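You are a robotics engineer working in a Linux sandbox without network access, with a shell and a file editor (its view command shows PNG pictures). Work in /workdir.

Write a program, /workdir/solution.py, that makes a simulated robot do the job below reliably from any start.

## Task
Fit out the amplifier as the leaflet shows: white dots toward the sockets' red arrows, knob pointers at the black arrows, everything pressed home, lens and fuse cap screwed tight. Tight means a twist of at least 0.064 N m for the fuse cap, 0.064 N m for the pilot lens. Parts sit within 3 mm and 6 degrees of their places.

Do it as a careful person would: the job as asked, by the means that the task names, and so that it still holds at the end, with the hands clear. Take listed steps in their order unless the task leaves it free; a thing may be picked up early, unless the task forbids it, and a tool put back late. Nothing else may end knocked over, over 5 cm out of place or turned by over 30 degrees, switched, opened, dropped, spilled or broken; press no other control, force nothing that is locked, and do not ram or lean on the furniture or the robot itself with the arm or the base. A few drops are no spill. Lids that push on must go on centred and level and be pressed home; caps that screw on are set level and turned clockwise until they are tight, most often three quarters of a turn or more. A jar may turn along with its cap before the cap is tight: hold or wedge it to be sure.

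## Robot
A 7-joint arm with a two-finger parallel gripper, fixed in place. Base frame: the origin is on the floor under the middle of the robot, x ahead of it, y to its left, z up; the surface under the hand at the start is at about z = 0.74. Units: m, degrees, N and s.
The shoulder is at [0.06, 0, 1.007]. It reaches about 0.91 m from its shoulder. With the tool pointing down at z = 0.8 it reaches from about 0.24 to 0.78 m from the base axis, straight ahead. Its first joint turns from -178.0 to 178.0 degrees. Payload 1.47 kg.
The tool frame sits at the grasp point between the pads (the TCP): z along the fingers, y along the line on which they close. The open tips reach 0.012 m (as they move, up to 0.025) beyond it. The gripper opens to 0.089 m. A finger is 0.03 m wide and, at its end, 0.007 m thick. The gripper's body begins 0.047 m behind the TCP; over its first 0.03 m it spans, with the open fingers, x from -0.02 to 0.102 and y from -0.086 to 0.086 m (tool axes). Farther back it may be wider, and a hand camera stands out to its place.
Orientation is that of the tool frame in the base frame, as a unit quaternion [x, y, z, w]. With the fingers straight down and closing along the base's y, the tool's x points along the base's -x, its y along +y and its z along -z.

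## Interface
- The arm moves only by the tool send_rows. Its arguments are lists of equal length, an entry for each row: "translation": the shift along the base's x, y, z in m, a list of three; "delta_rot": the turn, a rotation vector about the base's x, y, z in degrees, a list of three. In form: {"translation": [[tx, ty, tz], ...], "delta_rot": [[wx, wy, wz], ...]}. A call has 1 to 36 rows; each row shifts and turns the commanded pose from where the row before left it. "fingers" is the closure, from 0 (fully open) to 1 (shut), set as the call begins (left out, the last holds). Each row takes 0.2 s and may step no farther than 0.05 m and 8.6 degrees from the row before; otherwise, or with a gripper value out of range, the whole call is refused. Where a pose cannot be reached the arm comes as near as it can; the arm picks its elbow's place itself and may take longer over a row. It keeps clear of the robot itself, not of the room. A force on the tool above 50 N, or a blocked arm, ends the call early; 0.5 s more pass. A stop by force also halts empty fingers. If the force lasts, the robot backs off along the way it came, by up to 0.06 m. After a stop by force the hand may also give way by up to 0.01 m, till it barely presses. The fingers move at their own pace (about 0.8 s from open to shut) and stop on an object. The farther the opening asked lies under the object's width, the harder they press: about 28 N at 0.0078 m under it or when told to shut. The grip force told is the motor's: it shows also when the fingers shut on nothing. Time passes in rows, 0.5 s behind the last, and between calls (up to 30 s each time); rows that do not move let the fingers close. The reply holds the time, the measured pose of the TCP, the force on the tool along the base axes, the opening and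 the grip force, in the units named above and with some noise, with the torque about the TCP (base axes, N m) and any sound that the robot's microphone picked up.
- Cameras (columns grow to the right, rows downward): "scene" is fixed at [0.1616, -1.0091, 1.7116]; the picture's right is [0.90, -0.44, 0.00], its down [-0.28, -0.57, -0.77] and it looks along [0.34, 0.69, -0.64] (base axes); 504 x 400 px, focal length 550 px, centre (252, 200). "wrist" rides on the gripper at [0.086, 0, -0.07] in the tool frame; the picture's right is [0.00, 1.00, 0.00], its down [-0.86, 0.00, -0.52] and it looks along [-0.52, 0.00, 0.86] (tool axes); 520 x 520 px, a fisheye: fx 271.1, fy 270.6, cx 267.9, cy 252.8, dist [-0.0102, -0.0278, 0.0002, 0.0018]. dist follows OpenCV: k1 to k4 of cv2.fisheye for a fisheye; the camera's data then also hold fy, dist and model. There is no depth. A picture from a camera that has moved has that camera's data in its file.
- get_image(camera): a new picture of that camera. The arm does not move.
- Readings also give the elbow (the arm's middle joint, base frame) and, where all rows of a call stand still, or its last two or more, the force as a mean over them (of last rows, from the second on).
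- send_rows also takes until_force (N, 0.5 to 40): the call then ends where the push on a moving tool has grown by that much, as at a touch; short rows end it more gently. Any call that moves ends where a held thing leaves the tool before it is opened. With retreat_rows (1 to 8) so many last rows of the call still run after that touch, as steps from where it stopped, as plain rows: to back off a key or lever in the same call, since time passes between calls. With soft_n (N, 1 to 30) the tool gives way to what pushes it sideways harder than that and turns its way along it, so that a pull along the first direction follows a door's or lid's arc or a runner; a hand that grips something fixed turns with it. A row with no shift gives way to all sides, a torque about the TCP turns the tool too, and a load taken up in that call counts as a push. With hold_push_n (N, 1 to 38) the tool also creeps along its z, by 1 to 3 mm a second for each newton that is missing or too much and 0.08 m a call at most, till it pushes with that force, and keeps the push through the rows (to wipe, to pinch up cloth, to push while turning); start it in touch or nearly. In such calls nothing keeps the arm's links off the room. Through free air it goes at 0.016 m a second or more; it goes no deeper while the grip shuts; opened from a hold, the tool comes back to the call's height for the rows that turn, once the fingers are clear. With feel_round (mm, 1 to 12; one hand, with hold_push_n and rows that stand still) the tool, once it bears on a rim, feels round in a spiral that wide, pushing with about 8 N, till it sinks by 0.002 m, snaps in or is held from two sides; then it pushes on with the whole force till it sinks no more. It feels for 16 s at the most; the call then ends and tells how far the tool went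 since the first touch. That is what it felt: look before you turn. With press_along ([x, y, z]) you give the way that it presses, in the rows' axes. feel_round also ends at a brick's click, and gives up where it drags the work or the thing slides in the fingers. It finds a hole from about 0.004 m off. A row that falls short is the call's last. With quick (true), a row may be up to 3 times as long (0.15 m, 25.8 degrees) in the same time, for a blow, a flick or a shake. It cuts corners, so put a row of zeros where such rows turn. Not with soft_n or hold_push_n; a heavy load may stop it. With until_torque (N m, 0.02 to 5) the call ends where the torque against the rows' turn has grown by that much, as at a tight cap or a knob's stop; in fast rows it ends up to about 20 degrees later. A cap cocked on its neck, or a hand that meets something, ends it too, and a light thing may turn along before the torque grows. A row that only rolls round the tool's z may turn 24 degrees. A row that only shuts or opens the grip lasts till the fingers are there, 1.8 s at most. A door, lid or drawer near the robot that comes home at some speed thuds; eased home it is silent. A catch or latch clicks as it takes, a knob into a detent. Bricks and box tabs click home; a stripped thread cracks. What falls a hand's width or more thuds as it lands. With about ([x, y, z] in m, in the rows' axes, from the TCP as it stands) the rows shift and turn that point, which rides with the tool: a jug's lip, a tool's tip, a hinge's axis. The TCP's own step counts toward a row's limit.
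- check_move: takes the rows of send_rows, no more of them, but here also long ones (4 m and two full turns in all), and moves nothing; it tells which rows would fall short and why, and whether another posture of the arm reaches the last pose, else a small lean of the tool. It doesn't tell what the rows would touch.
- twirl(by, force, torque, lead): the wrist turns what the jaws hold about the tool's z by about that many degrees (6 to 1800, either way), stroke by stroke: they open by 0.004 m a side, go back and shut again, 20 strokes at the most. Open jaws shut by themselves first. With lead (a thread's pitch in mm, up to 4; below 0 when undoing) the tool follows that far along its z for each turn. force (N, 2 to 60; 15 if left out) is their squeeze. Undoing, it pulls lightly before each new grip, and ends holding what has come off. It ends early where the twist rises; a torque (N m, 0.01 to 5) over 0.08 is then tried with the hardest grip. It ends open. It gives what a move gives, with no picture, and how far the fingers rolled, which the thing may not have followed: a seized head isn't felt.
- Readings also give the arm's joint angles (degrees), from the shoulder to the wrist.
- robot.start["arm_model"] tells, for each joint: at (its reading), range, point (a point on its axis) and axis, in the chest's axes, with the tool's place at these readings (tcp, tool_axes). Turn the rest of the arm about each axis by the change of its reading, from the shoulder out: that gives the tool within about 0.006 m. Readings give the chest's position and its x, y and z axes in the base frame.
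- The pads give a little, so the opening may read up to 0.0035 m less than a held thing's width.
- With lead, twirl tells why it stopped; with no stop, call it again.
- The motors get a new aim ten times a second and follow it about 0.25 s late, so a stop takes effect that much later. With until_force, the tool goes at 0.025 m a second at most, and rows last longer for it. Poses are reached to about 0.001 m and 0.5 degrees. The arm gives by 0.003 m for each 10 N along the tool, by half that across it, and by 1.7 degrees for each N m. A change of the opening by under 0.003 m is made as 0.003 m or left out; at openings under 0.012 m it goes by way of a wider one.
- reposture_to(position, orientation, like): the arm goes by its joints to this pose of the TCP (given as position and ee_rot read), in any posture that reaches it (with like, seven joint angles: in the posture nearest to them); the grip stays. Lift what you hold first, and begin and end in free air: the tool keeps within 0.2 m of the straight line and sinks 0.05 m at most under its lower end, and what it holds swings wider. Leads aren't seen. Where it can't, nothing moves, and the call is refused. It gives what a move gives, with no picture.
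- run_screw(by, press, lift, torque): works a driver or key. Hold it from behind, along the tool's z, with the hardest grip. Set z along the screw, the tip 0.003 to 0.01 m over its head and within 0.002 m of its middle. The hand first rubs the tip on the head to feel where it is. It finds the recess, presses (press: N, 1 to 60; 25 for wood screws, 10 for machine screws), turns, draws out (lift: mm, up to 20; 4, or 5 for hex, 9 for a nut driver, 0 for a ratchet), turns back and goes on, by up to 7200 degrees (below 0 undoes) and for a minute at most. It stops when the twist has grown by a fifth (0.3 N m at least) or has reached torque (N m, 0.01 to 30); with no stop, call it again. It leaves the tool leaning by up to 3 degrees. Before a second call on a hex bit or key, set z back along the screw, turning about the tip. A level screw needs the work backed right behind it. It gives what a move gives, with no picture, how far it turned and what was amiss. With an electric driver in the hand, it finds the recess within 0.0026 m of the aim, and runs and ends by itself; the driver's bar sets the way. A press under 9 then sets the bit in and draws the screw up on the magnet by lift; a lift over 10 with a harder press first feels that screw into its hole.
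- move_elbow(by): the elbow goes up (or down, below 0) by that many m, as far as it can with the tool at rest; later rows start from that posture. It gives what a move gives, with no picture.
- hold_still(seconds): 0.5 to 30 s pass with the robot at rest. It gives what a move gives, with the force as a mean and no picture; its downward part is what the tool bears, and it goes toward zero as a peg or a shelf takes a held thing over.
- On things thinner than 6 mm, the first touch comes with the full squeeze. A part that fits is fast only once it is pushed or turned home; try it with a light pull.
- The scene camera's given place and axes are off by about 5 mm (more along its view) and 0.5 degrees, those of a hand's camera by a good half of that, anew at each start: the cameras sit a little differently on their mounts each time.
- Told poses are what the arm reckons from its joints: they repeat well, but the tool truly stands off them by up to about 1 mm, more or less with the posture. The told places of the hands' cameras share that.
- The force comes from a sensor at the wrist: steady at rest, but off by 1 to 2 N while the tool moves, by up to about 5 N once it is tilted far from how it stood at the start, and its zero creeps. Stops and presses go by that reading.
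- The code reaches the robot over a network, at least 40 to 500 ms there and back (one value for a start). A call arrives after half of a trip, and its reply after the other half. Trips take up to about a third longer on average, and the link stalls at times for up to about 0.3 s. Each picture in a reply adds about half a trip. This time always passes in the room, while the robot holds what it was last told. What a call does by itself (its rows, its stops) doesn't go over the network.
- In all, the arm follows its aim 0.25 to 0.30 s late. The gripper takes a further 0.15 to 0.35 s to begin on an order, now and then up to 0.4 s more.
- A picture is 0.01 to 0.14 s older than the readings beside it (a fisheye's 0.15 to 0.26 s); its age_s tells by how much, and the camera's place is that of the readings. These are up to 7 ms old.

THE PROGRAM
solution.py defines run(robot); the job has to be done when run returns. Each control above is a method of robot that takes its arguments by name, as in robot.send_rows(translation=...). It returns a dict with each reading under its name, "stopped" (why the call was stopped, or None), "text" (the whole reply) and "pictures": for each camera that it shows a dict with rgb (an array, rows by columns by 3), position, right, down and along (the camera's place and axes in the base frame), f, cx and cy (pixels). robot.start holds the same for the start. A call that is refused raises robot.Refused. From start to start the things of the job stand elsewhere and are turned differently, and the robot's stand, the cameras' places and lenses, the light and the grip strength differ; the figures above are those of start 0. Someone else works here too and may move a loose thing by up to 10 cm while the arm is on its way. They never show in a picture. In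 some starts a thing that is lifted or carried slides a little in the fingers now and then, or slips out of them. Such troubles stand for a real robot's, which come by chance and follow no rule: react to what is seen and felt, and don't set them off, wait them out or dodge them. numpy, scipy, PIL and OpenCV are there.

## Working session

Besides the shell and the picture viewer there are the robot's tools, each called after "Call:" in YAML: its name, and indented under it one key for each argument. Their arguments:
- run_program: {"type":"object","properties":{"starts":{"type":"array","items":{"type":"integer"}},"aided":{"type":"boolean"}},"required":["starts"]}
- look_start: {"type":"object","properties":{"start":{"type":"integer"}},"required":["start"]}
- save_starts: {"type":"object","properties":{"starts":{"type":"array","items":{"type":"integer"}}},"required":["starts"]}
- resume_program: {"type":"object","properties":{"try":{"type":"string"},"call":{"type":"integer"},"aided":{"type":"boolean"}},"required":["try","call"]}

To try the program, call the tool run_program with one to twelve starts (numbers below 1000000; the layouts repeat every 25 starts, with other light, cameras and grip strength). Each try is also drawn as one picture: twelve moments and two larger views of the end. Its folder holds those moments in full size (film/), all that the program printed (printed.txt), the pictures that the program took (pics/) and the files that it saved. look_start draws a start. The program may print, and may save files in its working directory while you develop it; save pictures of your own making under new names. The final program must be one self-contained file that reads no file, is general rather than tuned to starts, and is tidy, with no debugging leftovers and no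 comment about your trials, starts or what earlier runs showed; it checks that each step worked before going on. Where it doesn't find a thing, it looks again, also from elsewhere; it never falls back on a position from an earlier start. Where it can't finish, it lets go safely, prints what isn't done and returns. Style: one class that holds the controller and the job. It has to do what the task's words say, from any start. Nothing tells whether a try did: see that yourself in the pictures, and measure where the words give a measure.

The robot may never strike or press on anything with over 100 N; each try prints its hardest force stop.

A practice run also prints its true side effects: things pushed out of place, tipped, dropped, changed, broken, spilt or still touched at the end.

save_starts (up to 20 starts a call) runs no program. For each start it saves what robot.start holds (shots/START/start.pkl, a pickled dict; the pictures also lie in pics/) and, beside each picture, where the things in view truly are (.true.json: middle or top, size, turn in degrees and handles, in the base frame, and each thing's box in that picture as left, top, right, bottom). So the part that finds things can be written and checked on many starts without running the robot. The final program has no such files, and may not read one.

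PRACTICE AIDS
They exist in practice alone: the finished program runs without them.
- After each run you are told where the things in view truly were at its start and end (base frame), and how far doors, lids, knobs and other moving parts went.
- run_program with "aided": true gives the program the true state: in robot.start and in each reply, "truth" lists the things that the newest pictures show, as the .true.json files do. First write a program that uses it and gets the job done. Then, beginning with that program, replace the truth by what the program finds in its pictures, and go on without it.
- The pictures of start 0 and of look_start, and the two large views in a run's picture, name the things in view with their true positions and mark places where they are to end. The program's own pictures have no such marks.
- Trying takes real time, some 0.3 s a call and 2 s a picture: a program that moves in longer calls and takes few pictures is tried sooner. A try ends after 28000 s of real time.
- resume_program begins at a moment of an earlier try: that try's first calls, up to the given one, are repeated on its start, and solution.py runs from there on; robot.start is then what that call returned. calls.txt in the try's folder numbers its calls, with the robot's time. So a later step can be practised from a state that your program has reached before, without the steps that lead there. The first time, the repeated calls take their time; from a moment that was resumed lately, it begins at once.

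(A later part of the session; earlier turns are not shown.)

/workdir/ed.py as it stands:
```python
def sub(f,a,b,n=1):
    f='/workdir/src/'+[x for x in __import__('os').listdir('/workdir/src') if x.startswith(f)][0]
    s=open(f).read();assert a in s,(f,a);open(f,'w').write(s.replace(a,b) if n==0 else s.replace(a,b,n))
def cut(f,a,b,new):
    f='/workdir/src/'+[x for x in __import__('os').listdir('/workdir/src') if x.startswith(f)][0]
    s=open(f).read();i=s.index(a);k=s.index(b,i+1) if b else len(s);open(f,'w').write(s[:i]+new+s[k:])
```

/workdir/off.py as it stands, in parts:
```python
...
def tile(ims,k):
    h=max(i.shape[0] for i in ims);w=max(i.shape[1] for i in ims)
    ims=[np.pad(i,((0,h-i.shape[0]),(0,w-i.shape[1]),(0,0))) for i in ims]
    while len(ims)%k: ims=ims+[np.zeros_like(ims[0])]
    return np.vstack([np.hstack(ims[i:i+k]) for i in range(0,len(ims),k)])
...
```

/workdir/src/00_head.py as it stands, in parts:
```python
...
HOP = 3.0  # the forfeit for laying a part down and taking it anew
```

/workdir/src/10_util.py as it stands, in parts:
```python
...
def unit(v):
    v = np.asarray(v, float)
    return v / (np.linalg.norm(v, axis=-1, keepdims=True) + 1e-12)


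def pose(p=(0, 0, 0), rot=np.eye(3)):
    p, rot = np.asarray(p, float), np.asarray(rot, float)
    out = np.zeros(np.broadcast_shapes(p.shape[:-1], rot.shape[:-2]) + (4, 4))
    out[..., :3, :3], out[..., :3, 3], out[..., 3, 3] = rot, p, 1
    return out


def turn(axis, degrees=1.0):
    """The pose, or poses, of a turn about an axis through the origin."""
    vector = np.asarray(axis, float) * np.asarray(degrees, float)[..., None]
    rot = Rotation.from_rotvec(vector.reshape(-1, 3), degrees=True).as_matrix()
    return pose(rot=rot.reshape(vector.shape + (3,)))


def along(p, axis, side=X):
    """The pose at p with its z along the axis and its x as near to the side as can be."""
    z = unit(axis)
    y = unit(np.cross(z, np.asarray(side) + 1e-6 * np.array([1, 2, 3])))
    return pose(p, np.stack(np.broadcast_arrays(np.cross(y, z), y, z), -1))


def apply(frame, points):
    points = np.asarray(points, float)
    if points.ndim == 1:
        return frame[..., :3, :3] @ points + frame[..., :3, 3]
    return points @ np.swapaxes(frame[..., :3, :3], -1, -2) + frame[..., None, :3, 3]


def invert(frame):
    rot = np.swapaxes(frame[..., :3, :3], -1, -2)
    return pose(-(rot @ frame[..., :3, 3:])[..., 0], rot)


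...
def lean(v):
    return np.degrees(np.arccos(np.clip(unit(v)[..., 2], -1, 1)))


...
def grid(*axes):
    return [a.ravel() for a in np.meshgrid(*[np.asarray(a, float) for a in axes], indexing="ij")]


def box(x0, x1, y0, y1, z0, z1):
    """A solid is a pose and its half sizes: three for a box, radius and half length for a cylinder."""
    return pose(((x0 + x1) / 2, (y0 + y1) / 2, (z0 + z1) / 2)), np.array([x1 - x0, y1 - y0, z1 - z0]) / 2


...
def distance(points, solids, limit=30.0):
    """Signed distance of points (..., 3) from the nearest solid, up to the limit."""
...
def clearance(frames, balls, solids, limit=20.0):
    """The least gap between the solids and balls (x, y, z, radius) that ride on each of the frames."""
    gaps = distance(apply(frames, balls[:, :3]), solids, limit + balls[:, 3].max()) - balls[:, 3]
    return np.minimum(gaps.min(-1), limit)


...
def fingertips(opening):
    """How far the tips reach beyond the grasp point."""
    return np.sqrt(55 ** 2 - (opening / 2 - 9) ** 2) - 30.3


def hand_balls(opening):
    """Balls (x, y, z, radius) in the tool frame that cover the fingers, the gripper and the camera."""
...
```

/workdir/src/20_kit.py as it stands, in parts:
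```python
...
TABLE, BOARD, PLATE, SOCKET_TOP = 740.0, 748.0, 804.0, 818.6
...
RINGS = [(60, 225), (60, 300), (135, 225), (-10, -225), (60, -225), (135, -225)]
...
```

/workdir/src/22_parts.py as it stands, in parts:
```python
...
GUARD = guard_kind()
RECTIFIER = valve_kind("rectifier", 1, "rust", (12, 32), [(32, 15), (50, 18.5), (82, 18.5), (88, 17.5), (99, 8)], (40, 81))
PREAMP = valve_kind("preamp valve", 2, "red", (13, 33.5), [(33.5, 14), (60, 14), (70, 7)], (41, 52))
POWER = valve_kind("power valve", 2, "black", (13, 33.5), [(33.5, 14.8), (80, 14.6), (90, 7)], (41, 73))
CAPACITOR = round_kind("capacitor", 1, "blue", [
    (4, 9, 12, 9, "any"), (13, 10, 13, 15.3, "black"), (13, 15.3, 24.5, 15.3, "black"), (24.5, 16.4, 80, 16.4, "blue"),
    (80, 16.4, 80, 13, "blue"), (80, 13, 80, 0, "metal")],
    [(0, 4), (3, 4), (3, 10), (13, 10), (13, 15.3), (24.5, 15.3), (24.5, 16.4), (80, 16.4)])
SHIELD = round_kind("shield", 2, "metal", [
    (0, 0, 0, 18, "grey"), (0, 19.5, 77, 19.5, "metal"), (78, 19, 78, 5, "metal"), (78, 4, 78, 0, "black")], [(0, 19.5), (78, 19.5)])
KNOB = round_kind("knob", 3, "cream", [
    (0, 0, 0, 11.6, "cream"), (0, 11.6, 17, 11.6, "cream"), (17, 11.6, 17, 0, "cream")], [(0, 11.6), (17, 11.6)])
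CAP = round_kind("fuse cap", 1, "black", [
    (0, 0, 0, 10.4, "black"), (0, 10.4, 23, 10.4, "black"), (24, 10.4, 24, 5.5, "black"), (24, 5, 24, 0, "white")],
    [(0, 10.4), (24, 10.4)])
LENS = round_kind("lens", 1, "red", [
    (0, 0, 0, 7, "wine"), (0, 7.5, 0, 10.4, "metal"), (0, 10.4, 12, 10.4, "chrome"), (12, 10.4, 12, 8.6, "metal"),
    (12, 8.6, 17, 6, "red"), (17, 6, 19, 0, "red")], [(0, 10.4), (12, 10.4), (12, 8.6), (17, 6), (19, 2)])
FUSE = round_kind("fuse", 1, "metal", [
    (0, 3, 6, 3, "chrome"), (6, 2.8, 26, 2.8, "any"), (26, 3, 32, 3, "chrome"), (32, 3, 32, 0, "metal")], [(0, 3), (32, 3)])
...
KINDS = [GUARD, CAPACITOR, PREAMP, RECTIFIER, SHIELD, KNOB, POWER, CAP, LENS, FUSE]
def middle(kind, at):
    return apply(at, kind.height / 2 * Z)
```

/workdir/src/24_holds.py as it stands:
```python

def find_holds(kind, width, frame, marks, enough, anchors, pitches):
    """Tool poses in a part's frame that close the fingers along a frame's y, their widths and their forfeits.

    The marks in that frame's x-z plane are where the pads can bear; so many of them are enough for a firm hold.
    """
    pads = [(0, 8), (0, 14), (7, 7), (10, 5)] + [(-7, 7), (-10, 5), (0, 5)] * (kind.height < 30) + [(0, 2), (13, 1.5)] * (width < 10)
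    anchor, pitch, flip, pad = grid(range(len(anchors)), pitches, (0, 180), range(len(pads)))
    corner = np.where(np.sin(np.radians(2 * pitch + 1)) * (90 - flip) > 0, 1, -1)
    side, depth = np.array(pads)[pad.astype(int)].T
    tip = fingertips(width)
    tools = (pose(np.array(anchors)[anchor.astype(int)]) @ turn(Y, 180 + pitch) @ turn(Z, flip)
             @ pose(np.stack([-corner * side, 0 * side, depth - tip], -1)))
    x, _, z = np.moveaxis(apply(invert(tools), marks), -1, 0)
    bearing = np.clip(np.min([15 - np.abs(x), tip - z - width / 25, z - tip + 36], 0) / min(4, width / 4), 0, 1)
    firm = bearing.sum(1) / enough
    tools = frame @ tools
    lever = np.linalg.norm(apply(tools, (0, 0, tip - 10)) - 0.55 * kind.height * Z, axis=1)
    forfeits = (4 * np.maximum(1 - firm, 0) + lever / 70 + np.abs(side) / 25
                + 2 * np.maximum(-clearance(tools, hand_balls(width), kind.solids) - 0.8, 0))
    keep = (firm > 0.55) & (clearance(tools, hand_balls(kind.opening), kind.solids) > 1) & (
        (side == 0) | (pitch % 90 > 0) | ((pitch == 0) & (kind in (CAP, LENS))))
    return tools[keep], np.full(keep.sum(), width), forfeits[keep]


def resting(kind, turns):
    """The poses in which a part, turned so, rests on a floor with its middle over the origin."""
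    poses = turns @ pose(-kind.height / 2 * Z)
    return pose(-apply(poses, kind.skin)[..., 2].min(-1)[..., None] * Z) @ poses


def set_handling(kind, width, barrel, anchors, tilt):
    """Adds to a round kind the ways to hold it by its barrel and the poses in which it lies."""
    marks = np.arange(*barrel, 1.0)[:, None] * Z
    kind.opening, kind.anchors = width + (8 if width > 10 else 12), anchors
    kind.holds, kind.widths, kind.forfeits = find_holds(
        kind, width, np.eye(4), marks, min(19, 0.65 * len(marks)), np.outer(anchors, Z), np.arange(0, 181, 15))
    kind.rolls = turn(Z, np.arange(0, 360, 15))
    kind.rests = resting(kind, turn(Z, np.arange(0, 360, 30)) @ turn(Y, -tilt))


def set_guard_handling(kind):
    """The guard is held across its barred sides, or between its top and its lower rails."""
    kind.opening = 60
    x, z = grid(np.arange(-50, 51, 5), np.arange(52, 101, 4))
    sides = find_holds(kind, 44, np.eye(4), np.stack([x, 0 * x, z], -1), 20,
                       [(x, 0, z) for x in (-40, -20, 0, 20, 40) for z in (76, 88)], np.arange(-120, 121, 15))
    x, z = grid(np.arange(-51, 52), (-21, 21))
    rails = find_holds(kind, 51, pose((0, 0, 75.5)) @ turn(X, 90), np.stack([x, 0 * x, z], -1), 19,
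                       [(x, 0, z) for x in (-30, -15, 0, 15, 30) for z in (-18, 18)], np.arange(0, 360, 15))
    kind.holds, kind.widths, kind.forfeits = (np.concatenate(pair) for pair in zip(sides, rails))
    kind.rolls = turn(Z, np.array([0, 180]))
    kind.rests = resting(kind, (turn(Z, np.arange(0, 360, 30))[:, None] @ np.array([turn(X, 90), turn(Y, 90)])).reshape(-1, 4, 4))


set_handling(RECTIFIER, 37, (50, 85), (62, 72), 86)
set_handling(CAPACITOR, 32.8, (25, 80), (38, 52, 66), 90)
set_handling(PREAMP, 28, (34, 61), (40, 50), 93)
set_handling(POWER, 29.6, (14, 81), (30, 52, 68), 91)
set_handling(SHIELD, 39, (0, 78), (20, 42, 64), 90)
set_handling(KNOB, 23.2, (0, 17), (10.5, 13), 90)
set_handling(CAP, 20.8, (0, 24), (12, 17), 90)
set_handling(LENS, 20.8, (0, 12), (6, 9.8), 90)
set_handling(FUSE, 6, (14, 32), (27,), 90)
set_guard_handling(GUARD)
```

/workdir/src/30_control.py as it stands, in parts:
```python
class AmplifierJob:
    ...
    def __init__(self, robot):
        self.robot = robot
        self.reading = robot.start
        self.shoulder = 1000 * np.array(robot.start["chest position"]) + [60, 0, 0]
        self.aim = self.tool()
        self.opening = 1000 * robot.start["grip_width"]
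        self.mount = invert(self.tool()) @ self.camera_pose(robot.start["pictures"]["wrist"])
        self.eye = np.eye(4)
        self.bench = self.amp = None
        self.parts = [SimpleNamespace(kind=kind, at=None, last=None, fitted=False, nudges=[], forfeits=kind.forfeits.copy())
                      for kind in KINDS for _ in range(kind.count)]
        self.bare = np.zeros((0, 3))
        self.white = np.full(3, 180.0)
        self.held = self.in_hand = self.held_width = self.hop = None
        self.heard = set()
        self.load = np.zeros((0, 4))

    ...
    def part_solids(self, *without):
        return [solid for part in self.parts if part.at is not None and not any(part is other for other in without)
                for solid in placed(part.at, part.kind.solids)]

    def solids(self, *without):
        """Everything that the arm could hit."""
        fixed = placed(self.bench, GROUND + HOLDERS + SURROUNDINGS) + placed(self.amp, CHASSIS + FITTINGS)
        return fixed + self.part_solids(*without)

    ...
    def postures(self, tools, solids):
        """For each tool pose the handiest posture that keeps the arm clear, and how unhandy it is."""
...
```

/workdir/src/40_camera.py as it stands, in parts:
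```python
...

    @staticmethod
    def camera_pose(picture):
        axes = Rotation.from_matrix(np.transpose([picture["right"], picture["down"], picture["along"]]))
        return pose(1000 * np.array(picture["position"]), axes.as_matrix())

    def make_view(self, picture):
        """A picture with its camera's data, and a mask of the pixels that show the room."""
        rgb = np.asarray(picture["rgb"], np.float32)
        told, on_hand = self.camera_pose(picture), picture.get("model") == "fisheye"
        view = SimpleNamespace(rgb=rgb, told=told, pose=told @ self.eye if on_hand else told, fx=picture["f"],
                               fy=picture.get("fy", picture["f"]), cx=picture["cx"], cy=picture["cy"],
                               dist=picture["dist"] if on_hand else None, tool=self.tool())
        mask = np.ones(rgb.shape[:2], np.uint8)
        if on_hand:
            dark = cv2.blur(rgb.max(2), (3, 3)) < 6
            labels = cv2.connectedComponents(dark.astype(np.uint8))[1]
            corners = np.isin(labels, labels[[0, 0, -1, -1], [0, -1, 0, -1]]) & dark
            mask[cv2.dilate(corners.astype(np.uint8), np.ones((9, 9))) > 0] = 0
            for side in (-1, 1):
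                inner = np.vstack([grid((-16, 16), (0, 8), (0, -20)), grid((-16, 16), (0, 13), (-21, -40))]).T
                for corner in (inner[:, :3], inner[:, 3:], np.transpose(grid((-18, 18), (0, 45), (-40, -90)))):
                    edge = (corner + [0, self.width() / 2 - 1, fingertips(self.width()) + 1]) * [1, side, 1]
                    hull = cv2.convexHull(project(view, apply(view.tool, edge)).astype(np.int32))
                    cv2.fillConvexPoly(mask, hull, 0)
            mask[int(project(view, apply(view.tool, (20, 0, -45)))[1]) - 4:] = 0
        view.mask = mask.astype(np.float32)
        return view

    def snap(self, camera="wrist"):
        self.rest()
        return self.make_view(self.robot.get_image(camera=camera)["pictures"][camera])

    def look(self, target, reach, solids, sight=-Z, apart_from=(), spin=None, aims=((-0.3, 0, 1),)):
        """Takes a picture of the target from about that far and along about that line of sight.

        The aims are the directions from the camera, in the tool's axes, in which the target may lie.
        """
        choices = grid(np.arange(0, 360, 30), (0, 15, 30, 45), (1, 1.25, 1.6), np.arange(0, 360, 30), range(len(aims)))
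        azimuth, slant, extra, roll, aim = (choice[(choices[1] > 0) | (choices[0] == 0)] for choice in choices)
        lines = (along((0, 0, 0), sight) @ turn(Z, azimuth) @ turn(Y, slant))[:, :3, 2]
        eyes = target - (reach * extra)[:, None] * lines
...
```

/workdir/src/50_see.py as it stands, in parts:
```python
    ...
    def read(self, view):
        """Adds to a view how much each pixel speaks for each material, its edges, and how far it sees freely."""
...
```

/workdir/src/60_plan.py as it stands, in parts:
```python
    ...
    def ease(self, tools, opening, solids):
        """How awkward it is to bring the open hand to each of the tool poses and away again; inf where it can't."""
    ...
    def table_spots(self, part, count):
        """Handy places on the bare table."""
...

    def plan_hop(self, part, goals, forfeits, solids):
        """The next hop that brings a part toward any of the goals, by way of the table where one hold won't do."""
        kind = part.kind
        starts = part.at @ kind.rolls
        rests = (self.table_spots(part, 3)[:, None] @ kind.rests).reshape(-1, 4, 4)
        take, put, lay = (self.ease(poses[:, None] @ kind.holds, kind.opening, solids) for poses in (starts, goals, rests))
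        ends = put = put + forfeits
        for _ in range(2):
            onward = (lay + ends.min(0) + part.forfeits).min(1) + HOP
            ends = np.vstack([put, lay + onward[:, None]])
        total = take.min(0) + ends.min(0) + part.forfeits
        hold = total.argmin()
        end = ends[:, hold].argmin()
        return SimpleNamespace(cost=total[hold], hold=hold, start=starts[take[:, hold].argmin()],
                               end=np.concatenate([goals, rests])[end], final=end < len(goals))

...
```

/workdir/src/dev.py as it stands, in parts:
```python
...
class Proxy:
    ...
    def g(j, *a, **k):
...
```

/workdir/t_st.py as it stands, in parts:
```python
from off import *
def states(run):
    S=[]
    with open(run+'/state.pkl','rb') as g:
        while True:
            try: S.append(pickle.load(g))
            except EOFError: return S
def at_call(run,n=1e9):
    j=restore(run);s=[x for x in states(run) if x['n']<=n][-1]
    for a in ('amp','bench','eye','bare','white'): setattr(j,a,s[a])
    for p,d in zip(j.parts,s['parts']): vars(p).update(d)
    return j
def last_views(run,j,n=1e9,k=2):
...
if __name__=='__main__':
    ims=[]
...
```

Call:
resume_program:
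  try: "023_start5"
  call: 272
  aided: true

```text
start 5: the program crashed; ended at 528 s after 0 calls; force stops 0; side effects: none; picture: runs/024_start5/film.png
truly, at the start (base frame, m): plug-in capacitor middle [0.585, 0.258, 0.765], turned -179.0 degrees; rectifier valve middle [0.706, -0.214, 0.766], turned 163.0 degrees; preamp valve middle [0.65, 0.241, 0.763], turned 65.0 degrees; preamp valve middle [0.687, 0.274, 0.763], turned 165.0 degrees; power valve middle [0.689, -0.149, 0.763], turned -174.0 degrees; power valve middle [0.529, -0.228, 0.763], turned 126.0 degrees; valve shield middle [0.699, 0.326, 0.767], turned -115.0 degrees; valve shield middle [0.42, 0.485, 0.76], turned 105.0 degrees; valve guard middle [0.61, -0.33, 0.77], turned 7.0 degrees; fuse cap middle [0.464, -0.283, 0.76], turned -176.0 degrees; pilot lens middle [0.403, -0.273, 0.75], turned 35.0 degrees; pointer knob middle [0.537, 0.184, 0.756], turned -93.0 degrees; pointer knob middle [0.441, 0.109, 0.749], turned 178.0 degrees; pointer knob middle [0.492, 0.245, 0.756], turned -80.0 degrees; amplifier chassis middle [0.565, -0.02, 0.809], turned -90.0 degrees; brown kit board middle [0.605, -0.02, 0.757], turned -90.0 degrees
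truly, at the end (base frame, m): plug-in capacitor middle [0.774, 0.088, 0.756], turned -166.0 degrees; rectifier valve middle [0.627, -0.052, 0.855], turned -88.0 degrees; preamp valve middle [0.7, 0.206, 0.784], turned 177.0 degrees; power valve middle [0.689, -0.148, 0.763], turned -175.0 degrees; power valve middle [0.529, -0.228, 0.763], turned 125.0 degrees; valve shield middle [0.42, 0.485, 0.76], turned 105.0 degrees; valve guard middle [0.61, -0.33, 0.77], turned 7.0 degrees; fuse cap middle [0.464, -0.283, 0.76], turned -176.0 degrees; pilot lens middle [0.403, -0.273, 0.75], turned 35.0 degrees; pointer knob middle [0.537, 0.184, 0.756], turned -93.0 degrees; pointer knob middle [0.441, 0.109, 0.749], turned 178.0 degrees; pointer knob middle [0.492, 0.245, 0.756], turned -80.0 degrees; amplifier chassis middle [0.565, -0.02, 0.809], turned -90.0 degrees; brown kit board middle [0.605, -0.02, 0.757], turned -90.0 degrees; band t-shirt middle [0.876, 0.1, 0.775], its own corners (two of the hem, then the upper outer ends) [[0.795, 0.105, 0.742], [0.871, 0.123, 0.741], [0.892, 0.001, 0.741], [0.815, 0.173, 0.743]], the middle of its top edge [0.968, 0.047, 0.742], 17% lying open; amplifier leaflet middle [0.88, -0.27, 0.873], turned -90.0 degrees
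Traceback (most recent call last):
  File "solution.py", line 1892, in run
    r, j = begin(robot)
           ~~~~~^^^^^^^
  File "solution.py", line 1885, in begin
    r = Proxy(robot); j = AmplifierJob(r); r.job = j
                          ~~~~~~~~~~~~^^^
  File "solution.py", line 515, in __init__
    self.mount = invert(self.tool()) @ self.camera_pose(robot.start["pictures"]["wrist"])
                                                        ~~~~~~~~~~~~~~~~~~~~~~~^^^^^^^^^
KeyError: 'wrist'
```

```bash
cd /workdir
cp -r src src_c6 && python - <<'EOF'
from ed import *
# ---- holds: usual and spare grips
cut('24','def find_holds','def resting','''def find_holds(kind, width, frame, marks, enough, anchors, pitches, pads):
    """Tool poses in a part's frame that close the fingers along a frame's y, their widths and their forfeits.

    The marks in that frame's x-z plane are where the pads can bear; so many of them are enough for a firm hold.
    An anchor comes to lie on the pads so far aside of their middle and so deep behind their tips.
    """
    anchor, pitch, flip, pad = grid(range(len(anchors)), pitches, (0, 180), range(len(pads)))
    corner = np.where(np.sin(np.radians(2 * pitch + 1)) * (90 - flip) > 0, 1, -1)
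    side, depth = np.array(pads)[pad.astype(int)].T
    tip = fingertips(width)
    tools = (pose(np.array(anchors)[anchor.astype(int)]) @ turn(Y, 180 + pitch) @ turn(Z, flip)
             @ pose(np.stack([-corner * side, 0 * side, depth - tip], -1)))
    x, _, z = np.moveaxis(apply(invert(tools), marks), -1, 0)
    bearing = np.clip(np.min([15 - np.abs(x), tip - z - width / 25, z - tip + 36], 0) / min(4, width / 4), 0, 1)
    firm = bearing.sum(1) / enough
    tools = frame @ tools
    lever = np.linalg.norm(apply(tools, (0, 0, tip - 10)) - 0.55 * kind.height * Z, axis=1)
    forfeits = (4 * np.maximum(1 - firm, 0) + lever / 70 + np.abs(side) / 25
                + 2 * np.maximum(-clearance(tools, hand_balls(width), kind.solids) - 0.8, 0))
    keep = (firm > 0.55) & (clearance(tools, hand_balls(kind.opening), kind.solids) > 1) & (
        (side == 0) | (pitch % 90 > 0) | ((pitch == 0) & (kind in (CAP, LENS))))
    return tools[keep], np.full(keep.sum(), width), forfeits[keep]


def grips(rolls, *found):
    """A set of holds, and the turns of the part that leave it as it is."""
    holds, widths, forfeits = (np.concatenate(column) for column in zip(*found))
    return SimpleNamespace(rolls=rolls, holds=holds, widths=widths, forfeits=forfeits)


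''')
cut('24','def set_handling',None,'''def set_handling(kind, width, barrel, anchors, tilt):
    """Adds to a round kind the poses in which it lies and the ways to hold it.

    The usual holds are firm ones on its barrel. The spare ones, shallow or near its ends, get it out of tight places.
    """
    def holds(width, barrel, anchors, pitches, pads):
        marks = np.arange(*barrel, 1.0)[:, None] * Z
        return find_holds(kind, width, np.eye(4), marks, min(19, 0.65 * len(marks)), np.outer(anchors, Z), pitches, pads)

    kind.opening, kind.anchors, kind.width = width + (8 if width > 10 else 12), anchors, width
    pads = PADS + [(-7, 7), (-10, 5), (0, 5)] * (kind.height < 30) + [(0, 2), (13, 1.5)] * (width < 10)
    kind.usual = grips(turn(Z, np.arange(0, 360, 15)), holds(width, barrel, anchors, np.arange(0, 181, 15), pads))
    kind.spare = grips(turn(Z, np.arange(0, 360, 7.5)), *(
        holds(across, span, np.arange(span[0] - 1, span[1] + 3, 7), np.arange(30, 151, 15), [(0, 4.5), (0, 8), (10, 4)])
        for across, span in [(width, barrel)] + [(30.6, (13, 33))] * (kind in (RECTIFIER, PREAMP))))
    kind.rests = resting(kind, turn(Z, np.arange(0, 360, 30)) @ turn(Y, -tilt))


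def set_guard_handling(kind):
    """The guard is held across its barred sides, or between its top and its lower rails."""
    def holds(step, pads):
        x, z = grid(np.arange(-50, 51, 5), np.arange(52, 101, 4))
        sides = find_holds(kind, 44, np.eye(4), np.stack([x, 0 * x, z], -1), 20,
                           [(x, 0, z) for x in np.arange(-40, 41, 4 * step) for z in (76, 88)], np.arange(-120, 121, 15), pads)
        x, z = grid(np.arange(-51, 52), (-21, 21))
        rails = find_holds(kind, 51, pose((0, 0, 75.5)) @ turn(X, 90), np.stack([x, 0 * x, z], -1), 19,
                           [(x, 0, z) for x in np.arange(-30, 31, 3 * step) for z in (-18, 18)], np.arange(0, 360, 15), pads)
        return grips(turn(Z, np.array([0, 180])), sides, rails)

    kind.opening = 60
    kind.usual, kind.spare = holds(5, PADS), holds(2, [(0, 5), (0, 20), (10, 4)])
    kind.rests = resting(kind, (turn(Z, np.arange(0, 360, 30))[:, None] @ np.array([turn(X, 90), turn(Y, 90)])).reshape(-1, 4, 4))


PADS = [(0, 8), (0, 14), (7, 7), (10, 5)]
set_handling(RECTIFIER, 37, (50, 85), (62, 72), 86)
set_handling(CAPACITOR, 32.8, (25, 80), (38, 52, 66), 90)
set_handling(PREAMP, 28, (34, 61), (40, 50), 93)
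set_handling(POWER, 29.6, (14, 81), (30, 52, 68), 91)
set_handling(SHIELD, 39, (0, 78), (20, 42, 64), 90)
set_handling(KNOB, 23.2, (0, 17), (10.5, 13), 90)
set_handling(CAP, 20.8, (0, 24), (12, 17), 90)
set_handling(LENS, 20.8, (0, 12), (6, 9.8), 90)
set_handling(FUSE, 6, (14, 32), (27,), 90)
set_guard_handling(GUARD)
''')
EOF
python - <<'EOF'
exec(open('/workdir/off.py').read())
for k in KINDS: print(k.name,len(k.usual.holds),len(k.spare.holds))
k=LENS;h=k.usual.holds
import collections
print(collections.Counter(np.round(lean(-h[:,:3,2])).astype(int).tolist()))
EOF
grep -n "^[<>!M]" runs/023_start9/log.txt | grep -n -A40 "screw_on lens" | cut -c1-190 | head -70
```

```text
guard 1694 2694
capacitor 216 276
preamp valve 156 260
rectifier 128 274
shield 202 362
knob 300 106
power valve 208 334
fuse cap 304 124
lens 314 118
fuse 110 170
Counter({45: 28, 60: 28, 75: 28, 105: 28, 120: 28, 135: 28, 150: 28, 165: 28, 0: 22, 15: 22, 30: 22, 90: 12, 180: 12})
240:1095:> screw_on lens [-64. -55. 807.] 12 5.20 call 1068
241-1102:< locate . K[ -41.  -376.7  748.7] tilt 154 head -100.8 q0.50 TRUE d[ 1.9 -3.2 -2.1] tilt 166 yaw -132.0 ft [0.737, 0.762] 
242-1103:< plan_hop hop(inf/0.0 final) lean 153>0 end K[-195.  375.  749.] pitch 0  cpu3
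243-1104:> make_room lens call 1076
244-1105:> nudge lens call 1076
245-1106:< plan_nudge [ -40.2 -378.   786.2] [-24.1 -14.3   0. ]
246-1116:MOVED pilot lens [ -60.  -392.9  747.6] tilt 180 yaw -133.0 call 1086
247-1119:< locate . K[ -63.3 -393.1  749.3] tilt 161 head 58.7 q0.53 TRUE d[ 3.3  0.2 -1.8] tilt 180 yaw -133.0 ft [0.74, 0.759] 
248-1120:< plan_hop hop(13.1/0.0 rest) lean 11>60 end K[-195.  375.  750.] pitch 149  cpu2
249-1121:> take lens hop(13.1/0.0 rest) call 1089
250-1125:< confirm  q0.41 off 1.2 
251-1135:< lower  above 1.5 
252-1141:MOVED pilot lens [-182.1  369.6  747.6] tilt 180 yaw 18.0 call 1108
253-1144:< locate . K[-183.1  369.3  748.9] tilt 177 head 120.3 q0.59 TRUE d[ 1.   0.3 -1.3] tilt 180 yaw 18.0 ft [0.74, 0.759] 
254-1145:< plan_hop hop(inf/0.0 final) lean 177>0 end K[-195.  375.  749.] pitch 0  cpu3
255-1146:> make_room lens call 1111
256-1147:> nudge lens call 1111
257-1148:< plan_nudge [-183.3  369.2  786.7] [-11.   25.7   0. ]
258-1158:MOVED pilot lens [-191.2  391.6  747.6] tilt 180 yaw 18.0 call 1121
259-1161:< locate . K[-193.1  391.7  749. ] tilt 173 head -59.3 q0.57 TRUE d[ 1.9 -0.2 -1.4] tilt 180 yaw 18.0 ft [0.74, 0.759] 
260-1162:< plan_hop hop(inf/0.0 final) lean 173>0 end K[-195.  375.  749.] pitch 0  cpu3
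261-1163:> make_room lens call 1124
262-1164:> nudge lens call 1124
263-1165:< plan_nudge [-192.8  391.9  786.8] [-9.1 26.5  0. ]
264-1175:MOVED pilot lens [-199.3  416.5  747.6] tilt 180 yaw 18.0 call 1134
265-1178:< locate . K[-200.5  416.2  748.9] tilt 176 head -58.9 q0.58 TRUE d[ 1.2  0.4 -1.3] tilt 180 yaw 18.0 ft [0.74, 0.759] 
266-1179:< plan_hop hop(inf/0.0 final) lean 176>0 end K[-195.  375.  749.] pitch 0  cpu2
267-1180:> make_room lens call 1137
268-1181:> nudge lens call 1137
269-1182:< plan_nudge [-200.3  416.2  786.8] [-8.1 26.8  0. ]
270-1192:MOVED pilot lens [-207.4  439.5  747.6] tilt 180 yaw 18.0 call 1147
271-1195:< locate . K[-208.6  439.3  749. ] tilt 174 head 179.9 q0.57 TRUE d[ 1.2  0.2 -1.4] tilt 180 yaw 18.0 ft [0.74, 0.759] 
272-1196:< plan_hop hop(inf/0.0 final) lean 174>0 end K[-195.  375.  749.] pitch 0  cpu3
273-1197:> make_room lens call 1150
274-1198:> nudge lens call 1150
275-1199:< plan_nudge [-208.3  439.5  786.8] [-15.4  23.4   0. ]
276-1209:MOVED pilot lens [-221.5  461.5  747.6] tilt 180 yaw 18.0 call 1160
277-1212:< locate . K[-222.8  461.4  749. ] tilt 170 head 0.4 q0.56 TRUE d[ 1.3  0.  -1.4] tilt 180 yaw 18.0 ft [0.74, 0.759] 
278-1213:< plan_hop hop(inf/0.0 final) lean 170>0 end K[-195.  375.  749.] pitch 0  cpu3
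279-1214:> make_room lens call 1163
280-1215:> nudge lens call 1163
--
301:1327:> screw_on lens [-64. -55. 807.] 12 5.20 call 1290
302-1328:> survey lens . call 1290
303-1341:< survey  kno[-16 210] kno[-74 210] kno[-74 265] fus[ -82 -296] len[215 185] cpu6
304-1348:> survey lens . call 1316
305-1361:< survey  kno[-74 264] kno[-16 210] kno[-74 209] fus[ -83 -296] lenNone cpu7
306-1362:> survey lens . call 1334
307-1375:< survey  kno[-16 210] kno[-74 210] kno[-74 265] fus[ -83 -296] len[ 234 -390] cpu7
308-1380:> survey lens . call 1358
309-1393:< survey  kno[-16 210] kno[-74 210] kno[-74 265] fus[ -83 -296] len[238 103] cpu7
310-1399:> survey lens . call 1383
311-1412:< survey  kno[-16 210] kno[-74 209] kno[-74 265] fus[ -83 -296] len[153 533] cpu6
312-1422:! locate the lens wasn't found
313-1423:! screw_on the lens wasn't found
314-1424:> recover call 1412
315-1430:< check_chassis  [563.8 -21.2   2.4] -0.25 
316:1431:> screw_on lens [-64. -55. 807.] 12 5.20 call 1419
317-1432:> survey lens . call 1419
318-1445:< survey  kno[-74 210] kno[-16 210] kno[-74 265] fus[ -82 -295] len[219 117] cpu6
319-1452:> survey lens . call 1445
320-1465:< survey  kno[-16 210] kno[-74 266] kno[-74 211] fus[ -82 -295] len[213 184] cpu7
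321-1472:> survey lens . call 1471
322-1485:< survey  kno[-75 210] kno[-74 265] kno[-16 210] fus[ -82 -295] len[-257  499] cpu7
323-1495:< locate . K[-258.   505.9  748.7] tilt 177 head 40.3 q0.43 TRUE d[ 2.   0.1 -2.1] tilt 165 yaw 19.0 ft [0.737, 0.762] cpu25
324-1496:< plan_hop hop(inf/0.0 final) lean 177>0 end K[-195. -315.  749.] pitch 0  cpu3
325-1497:> make_room lens call 1500
326-1498:> nudge lens call 1500
327-1499:< plan_nudge [-258.1  505.8  786.6] [-17.9  21.5   0. ]
328-1509:MOVED pilot lens [-267.   517.   748.6] tilt 90 yaw 53.0 call 1510
```

```bash
cd /workdir && python - <<'EOF'
from ed import *
sub('30','fitted=False, nudges=[], forfeits=kind.forfeits.copy())','fitted=False, nudges=[], failed=[])')
cut('60','    def plan_hop',None,'''    @staticmethod
    def forfeits(part, grips):
        """What each hold forfeits, and more where one like it has gone wrong with this part."""
        return grips.forfeits + sum(1.5 * (grips.holds[:, :3, 2] @ hold[:3, 2] > 0.99) for hold in part.failed)

    def ease_of(self, kind, grips, poses, solids):
        """The ease of every hold on a part in each of the poses."""
        return self.ease(poses[:, None] @ grips.holds, kind.opening, solids)

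    @staticmethod
    def make_hop(part, grips, hold, cost, start, end, **more):
        """A hop takes a part from one pose to another in one hold."""
        return SimpleNamespace(part=part, hold=grips.holds[hold], width=grips.widths[hold], cost=cost, start=start, end=end, **more)

    def rests(self, part):
        return (self.table_spots(part, 3)[:, None] @ part.kind.rests).reshape(-1, 4, 4)

    def plan_hop(self, part, goals, surcharges, solids):
        """The next hop that brings a part toward any of the goals, by way of the table where one hold won't do."""
        grips = part.kind.usual
        starts, rests, forfeits = part.at @ grips.rolls, self.rests(part), self.forfeits(part, grips)
        take, put, lay = (self.ease_of(part.kind, grips, poses, solids) for poses in (starts, goals, rests))
        ends = put = put + surcharges
        for _ in range(2):
            onward = (lay + ends.min(0) + forfeits).min(1) + HOP
            ends = np.vstack([put, lay + onward[:, None]])
        total = take.min(0) + ends.min(0) + forfeits
        hold = total.argmin()
        end = ends[:, hold].argmin()
        return self.make_hop(part, grips, hold, total[hold], starts[take[:, hold].argmin()], np.concatenate([goals, rests])[end],
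                             final=end < len(goals))

    def plan_escape(self, part, solids):
        """The hop that brings a part out of a tight place onto the bare table, in a spare hold."""
        grips = part.kind.spare
        starts, rests = part.at @ grips.rolls, self.rests(part)
        take, lay = (self.ease_of(part.kind, grips, poses, solids) for poses in (starts, rests))
        total = take.min(0) + lay.min(0) + self.forfeits(part, grips)
        hold = total.argmin()
        return self.make_hop(part, grips, hold, total[hold], starts[take[:, hold].argmin()], rests[lay[:, hold].argmin()], final=False)

    def plan_screw(self, part, goal, solids):
        """The hop that sets a standing cap on its thread with room to turn it, and the angle of a stroke."""
        kind, grips, step = part.kind, part.kind.usual, 5
        usable = np.flatnonzero(clearance(grips.holds, hand_balls(kind.opening), [box(-300, 300, -300, 300, -99, 0)]) > 0.8)
        holds, starts, ends = grips.holds[usable], part.at @ grips.rolls, goal @ turn(Z, np.arange(0, 360, step))
        take, put = (self.ease(poses[:, None] @ holds, kind.opening, solids) for poses in (starts, ends))
        joints = self.postures((ends[:, None] @ holds).reshape(-1, 4, 4), solids)[0].reshape(put.shape + (7,))
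        smooth = np.where(np.abs(joints - np.roll(joints, 1, 0)).max(2) < 3 * step, 0, np.inf)
        forfeits = 2 * self.forfeits(part, grips)[usable] + lean(-holds[:, :3, 2]) / 30
        worst, totals, strokes = put, [], np.arange(step, 121, step)
        for steps, stroke in enumerate(strokes, 1):
            worst = np.maximum(worst, np.roll(put, steps, 0) + np.roll(smooth, steps - 1, 0))
            totals.append(worst + forfeits + (300 / stroke if stroke >= 25 else np.inf))
        total = np.array(totals) + take.min(0)
        stroke, roll, hold = np.unravel_index(total.argmin(), total.shape)
        return self.make_hop(part, grips, usable[hold], total.min(), starts[take[:, hold].argmin()], ends[roll],
                             final=True, least=np.min(totals), stroke=float(strokes[stroke]))

    def plan_fit(self, part, goal, solids):
        """The hop that takes a standing part to its place, turned just so unless it is a shield."""
        kind, grips = part.kind, part.kind.usual
        starts, ends = part.at @ grips.rolls, goal @ grips.rolls
        take, put = (self.ease_of(kind, grips, poses, solids) for poses in (starts, ends))
        put += 2 * self.forfeits(part, grips) + lean(-grips.holds[:, :3, 2]) / 15
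        total = put + (take.min(0) if kind is SHIELD else take)
        roll, hold = np.unravel_index(total.argmin(), total.shape)
        return self.make_hop(part, grips, hold, total.min(), starts[take[:, hold].argmin() if kind is SHIELD else roll], ends[roll],
                             final=True, least=put.min())

    def plan_nudge(self, part, solids):
        """The best way for the shut fingers to roll a lying part aside or to push it lengthways: a tool pose and a shift."""
        kind, best = part.kind, (np.inf, None, None)
        if not kind.round:
            return best[1:]
        axis, centre = unit(part.at[:3, 2] * [1, 1, 0]), middle(kind, part.at)
        crests = apply(part.at, np.outer(kind.anchors, Z)) + kind.width / 2 * Z
        options = [(crests, 28 * way, 14 * way) for way in (np.cross(Z, axis), np.cross(axis, Z))]
        options += [([centre - (kind.height / 2 + 13) * way - 5 * Z], (run + 6) * way, run * way) for way in (axis, -axis) for run in (20, 45)]
        azimuth, slant, roll = grid(np.arange(0, 360, 45), (0, 15, 30), (0, 180))
        skin = apply(along(part.at[:3, 3], part.at[:3, 2], Z), kind.skin)
        upper, tried = skin[skin[:, 2] > centre[2] - 4], [way for place, way in part.nudges if np.linalg.norm(place - centre) < 8]
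        for tips, shift, travel in options:
            gaps = distance(skin + 3 * Z + np.linspace(0, 1, 5)[:, None, None] * travel, solids).min(1)
            if gaps.min() < min(gaps[0], 0) - 1 or any(way @ unit(shift) > 0.9 for way in tried):
                continue
            side = unit(shift) if tips is crests else np.cross(Z, axis)
            hands = along((0, 0, 0), -(turn(Z, azimuth) @ turn(Y, slant))[:, :3, 2], side) @ turn(Z, roll) @ pose(-fingertips(0) * Z)
            tools = (pose(tips)[:, None] @ hands).reshape(-1, 4, 4)
            cost = np.max([self.ease(pose(share * shift) @ tools, 0, solids) for share in (0, 0.5, 1)], 0) + np.tile(slant, len(tips)) / 10
            afterwards = self.ease_of(kind, kind.usual, pose(travel) @ part.at @ kind.usual.rolls, solids).min()
            room = distance(upper + travel + 8 * Z, solids, 20).mean()
            total = cost.min() + min(afterwards, 12) - room
            if total < best[0]:
                best = total, tools[cost.argmin()], shift
        return best[1:]

    def stands(self, part, solids):
        """Poses elsewhere in which a part can stand and be taken from above, and the surcharge on each hold of it there."""
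        kind, grips = part.kind, part.kind.usual
        if kind in (GUARD, FUSE):
            return self.rests(part), 0
        if kind.keyed:
            places = self.bench @ pose([(x, y, BOARD + 1) for x, y in RINGS])
            column = np.array([(0, 0, z, kind.radius) for z in range(32, 130, 10)])
            places = places[clearance(places, column, self.part_solids(part)) > 3]
        else:
            places = self.table_spots(part, 3)
        if lean(part.at[:3, 2]) < 8:
            places = places[np.linalg.norm((places - part.at)[:, :3, 3], axis=1) > 30]
        if len(places) == 0:
            raise RuntimeError(f"no place to stand the {kind.name}")
        goals, slant = places[:, None] @ grips.rolls, lean(-grips.holds[:, :3, 2])
        onward = self.ease(goals[:, ::3, None] @ grips.holds[slant < 1], kind.opening, solids).min(2)
        surcharges = np.minimum(onward, 4).mean(1) + np.where(np.isfinite(onward).any(1), 0, 6)
        goals, surcharges = goals.reshape(-1, 4, 4), np.repeat(surcharges, len(grips.rolls))
        if kind.height < 30:
            tipped = goals @ pose(Z) @ resting(kind, turn(Y, -28))
            goals, surcharges = np.concatenate([goals, tipped]), np.concatenate([surcharges, surcharges + 2])
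        return goals, surcharges[:, None] + kind.keyed * slant / 45
''')
EOF
cat > t_a.py <<'EOF'
from t_st import *
j=at_call('runs/023_start9',1111)
p=[p for p in j.parts if p.kind is LENS][0];p.failed=[];k=LENS;g=k.usual;S=j.solids(p)
take=j.ease_of(k,g,p.at@g.rolls,S);lay=j.ease_of(k,g,j.rests(p),S)
P=np.round(lean(-g.holds[:,:3,2]))
for a in np.unique(P): print(a,take[:,P==a].min(),lay[:,P==a].min(),(take.min(0)+lay.min(0))[P==a].min())
for i in np.flatnonzero(P==135): print(g.holds[i,:3,3],g.holds[i,:3,0],take[:,i].min(),lay[:,i].min())
EOF
python t_a.py
```

```text
0.0 inf inf inf
15.0 inf inf inf
30.0 inf 1.4548067734646546 inf
45.0 inf 0.9491242089314715 inf
60.0 inf 0.47773066309993906 inf
75.0 inf 0.20301823118341245 inf
90.0 inf 0.28698514467395725 inf
105.0 inf 0.20380076107006356 inf
120.0 1.2575995840437546 0.4784036306233277 inf
135.0 0.7699976520938792 0.9473143381623814 inf
150.0 0.3842918095685103 1.4384037700325762 inf
165.0 0.17433675381378141 inf inf
180.0 0.5077611636941963 inf inf
[11.8  0.  -5.8] [0.7 0.  0.7] inf inf
[ 7.6  0.  -1.6] [0.7 0.  0.7] inf inf
[17.5  0.  -1.6] [0.7 0.  0.7] inf inf
[21.   0.  -0.8] [0.7 0.  0.7] inf 0.9473143381623814
[  7.6   0.  -11.5] [0.7 0.  0.7] 1.7011551836072978 inf
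[  6.8   0.  -15. ] [0.7 0.  0.7] 1.0325593598211813 inf
[13.9  0.  -7.9] [0.7 0.  0.7] inf inf
[11.8  0.  -5.8] [-0.7  0.  -0.7] inf inf
[ 7.6  0.  -1.6] [-0.7  0.  -0.7] inf inf
[17.5 -0.  -1.6] [-0.7  0.  -0.7] inf inf
[21.  -0.  -0.8] [-0.7  0.  -0.7] inf inf
[  7.6   0.  -11.5] [-0.7  0.  -0.7] 1.7098721459706097 inf
[  6.8   0.  -15. ] [-0.7  0.  -0.7] 0.7699976520938792 inf
[13.9  0.  -7.9] [-0.7  0.  -0.7] inf inf
[11.8  0.  -2. ] [0.7 0.  0.7] inf inf
[7.6 0.  2.2] [0.7 0.  0.7] inf inf
[17.5  0.   2.2] [0.7 0.  0.7] inf inf
[21.  0.  3.] [0.7 0.  0.7] inf 0.9496816283594467
[ 7.6  0.  -7.7] [0.7 0.  0.7] inf inf
[  6.8   0.  -11.2] [0.7 0.  0.7] 1.8807633065638005 inf
[13.9  0.  -4.1] [0.7 0.  0.7] inf inf
[11.8  0.  -2. ] [-0.7  0.  -0.7] inf inf
[7.6 0.  2.2] [-0.7  0.  -0.7] inf inf
[17.5 -0.   2.2] [-0.7  0.  -0.7] inf inf
[21. -0.  3.] [-0.7  0.  -0.7] inf inf
[ 7.6  0.  -7.7] [-0.7  0.  -0.7] inf inf
[  6.8   0.  -11.2] [-0.7  0.  -0.7] 1.9156698106590806 inf
[13.9  0.  -4.1] [-0.7  0.  -0.7] inf inf
```

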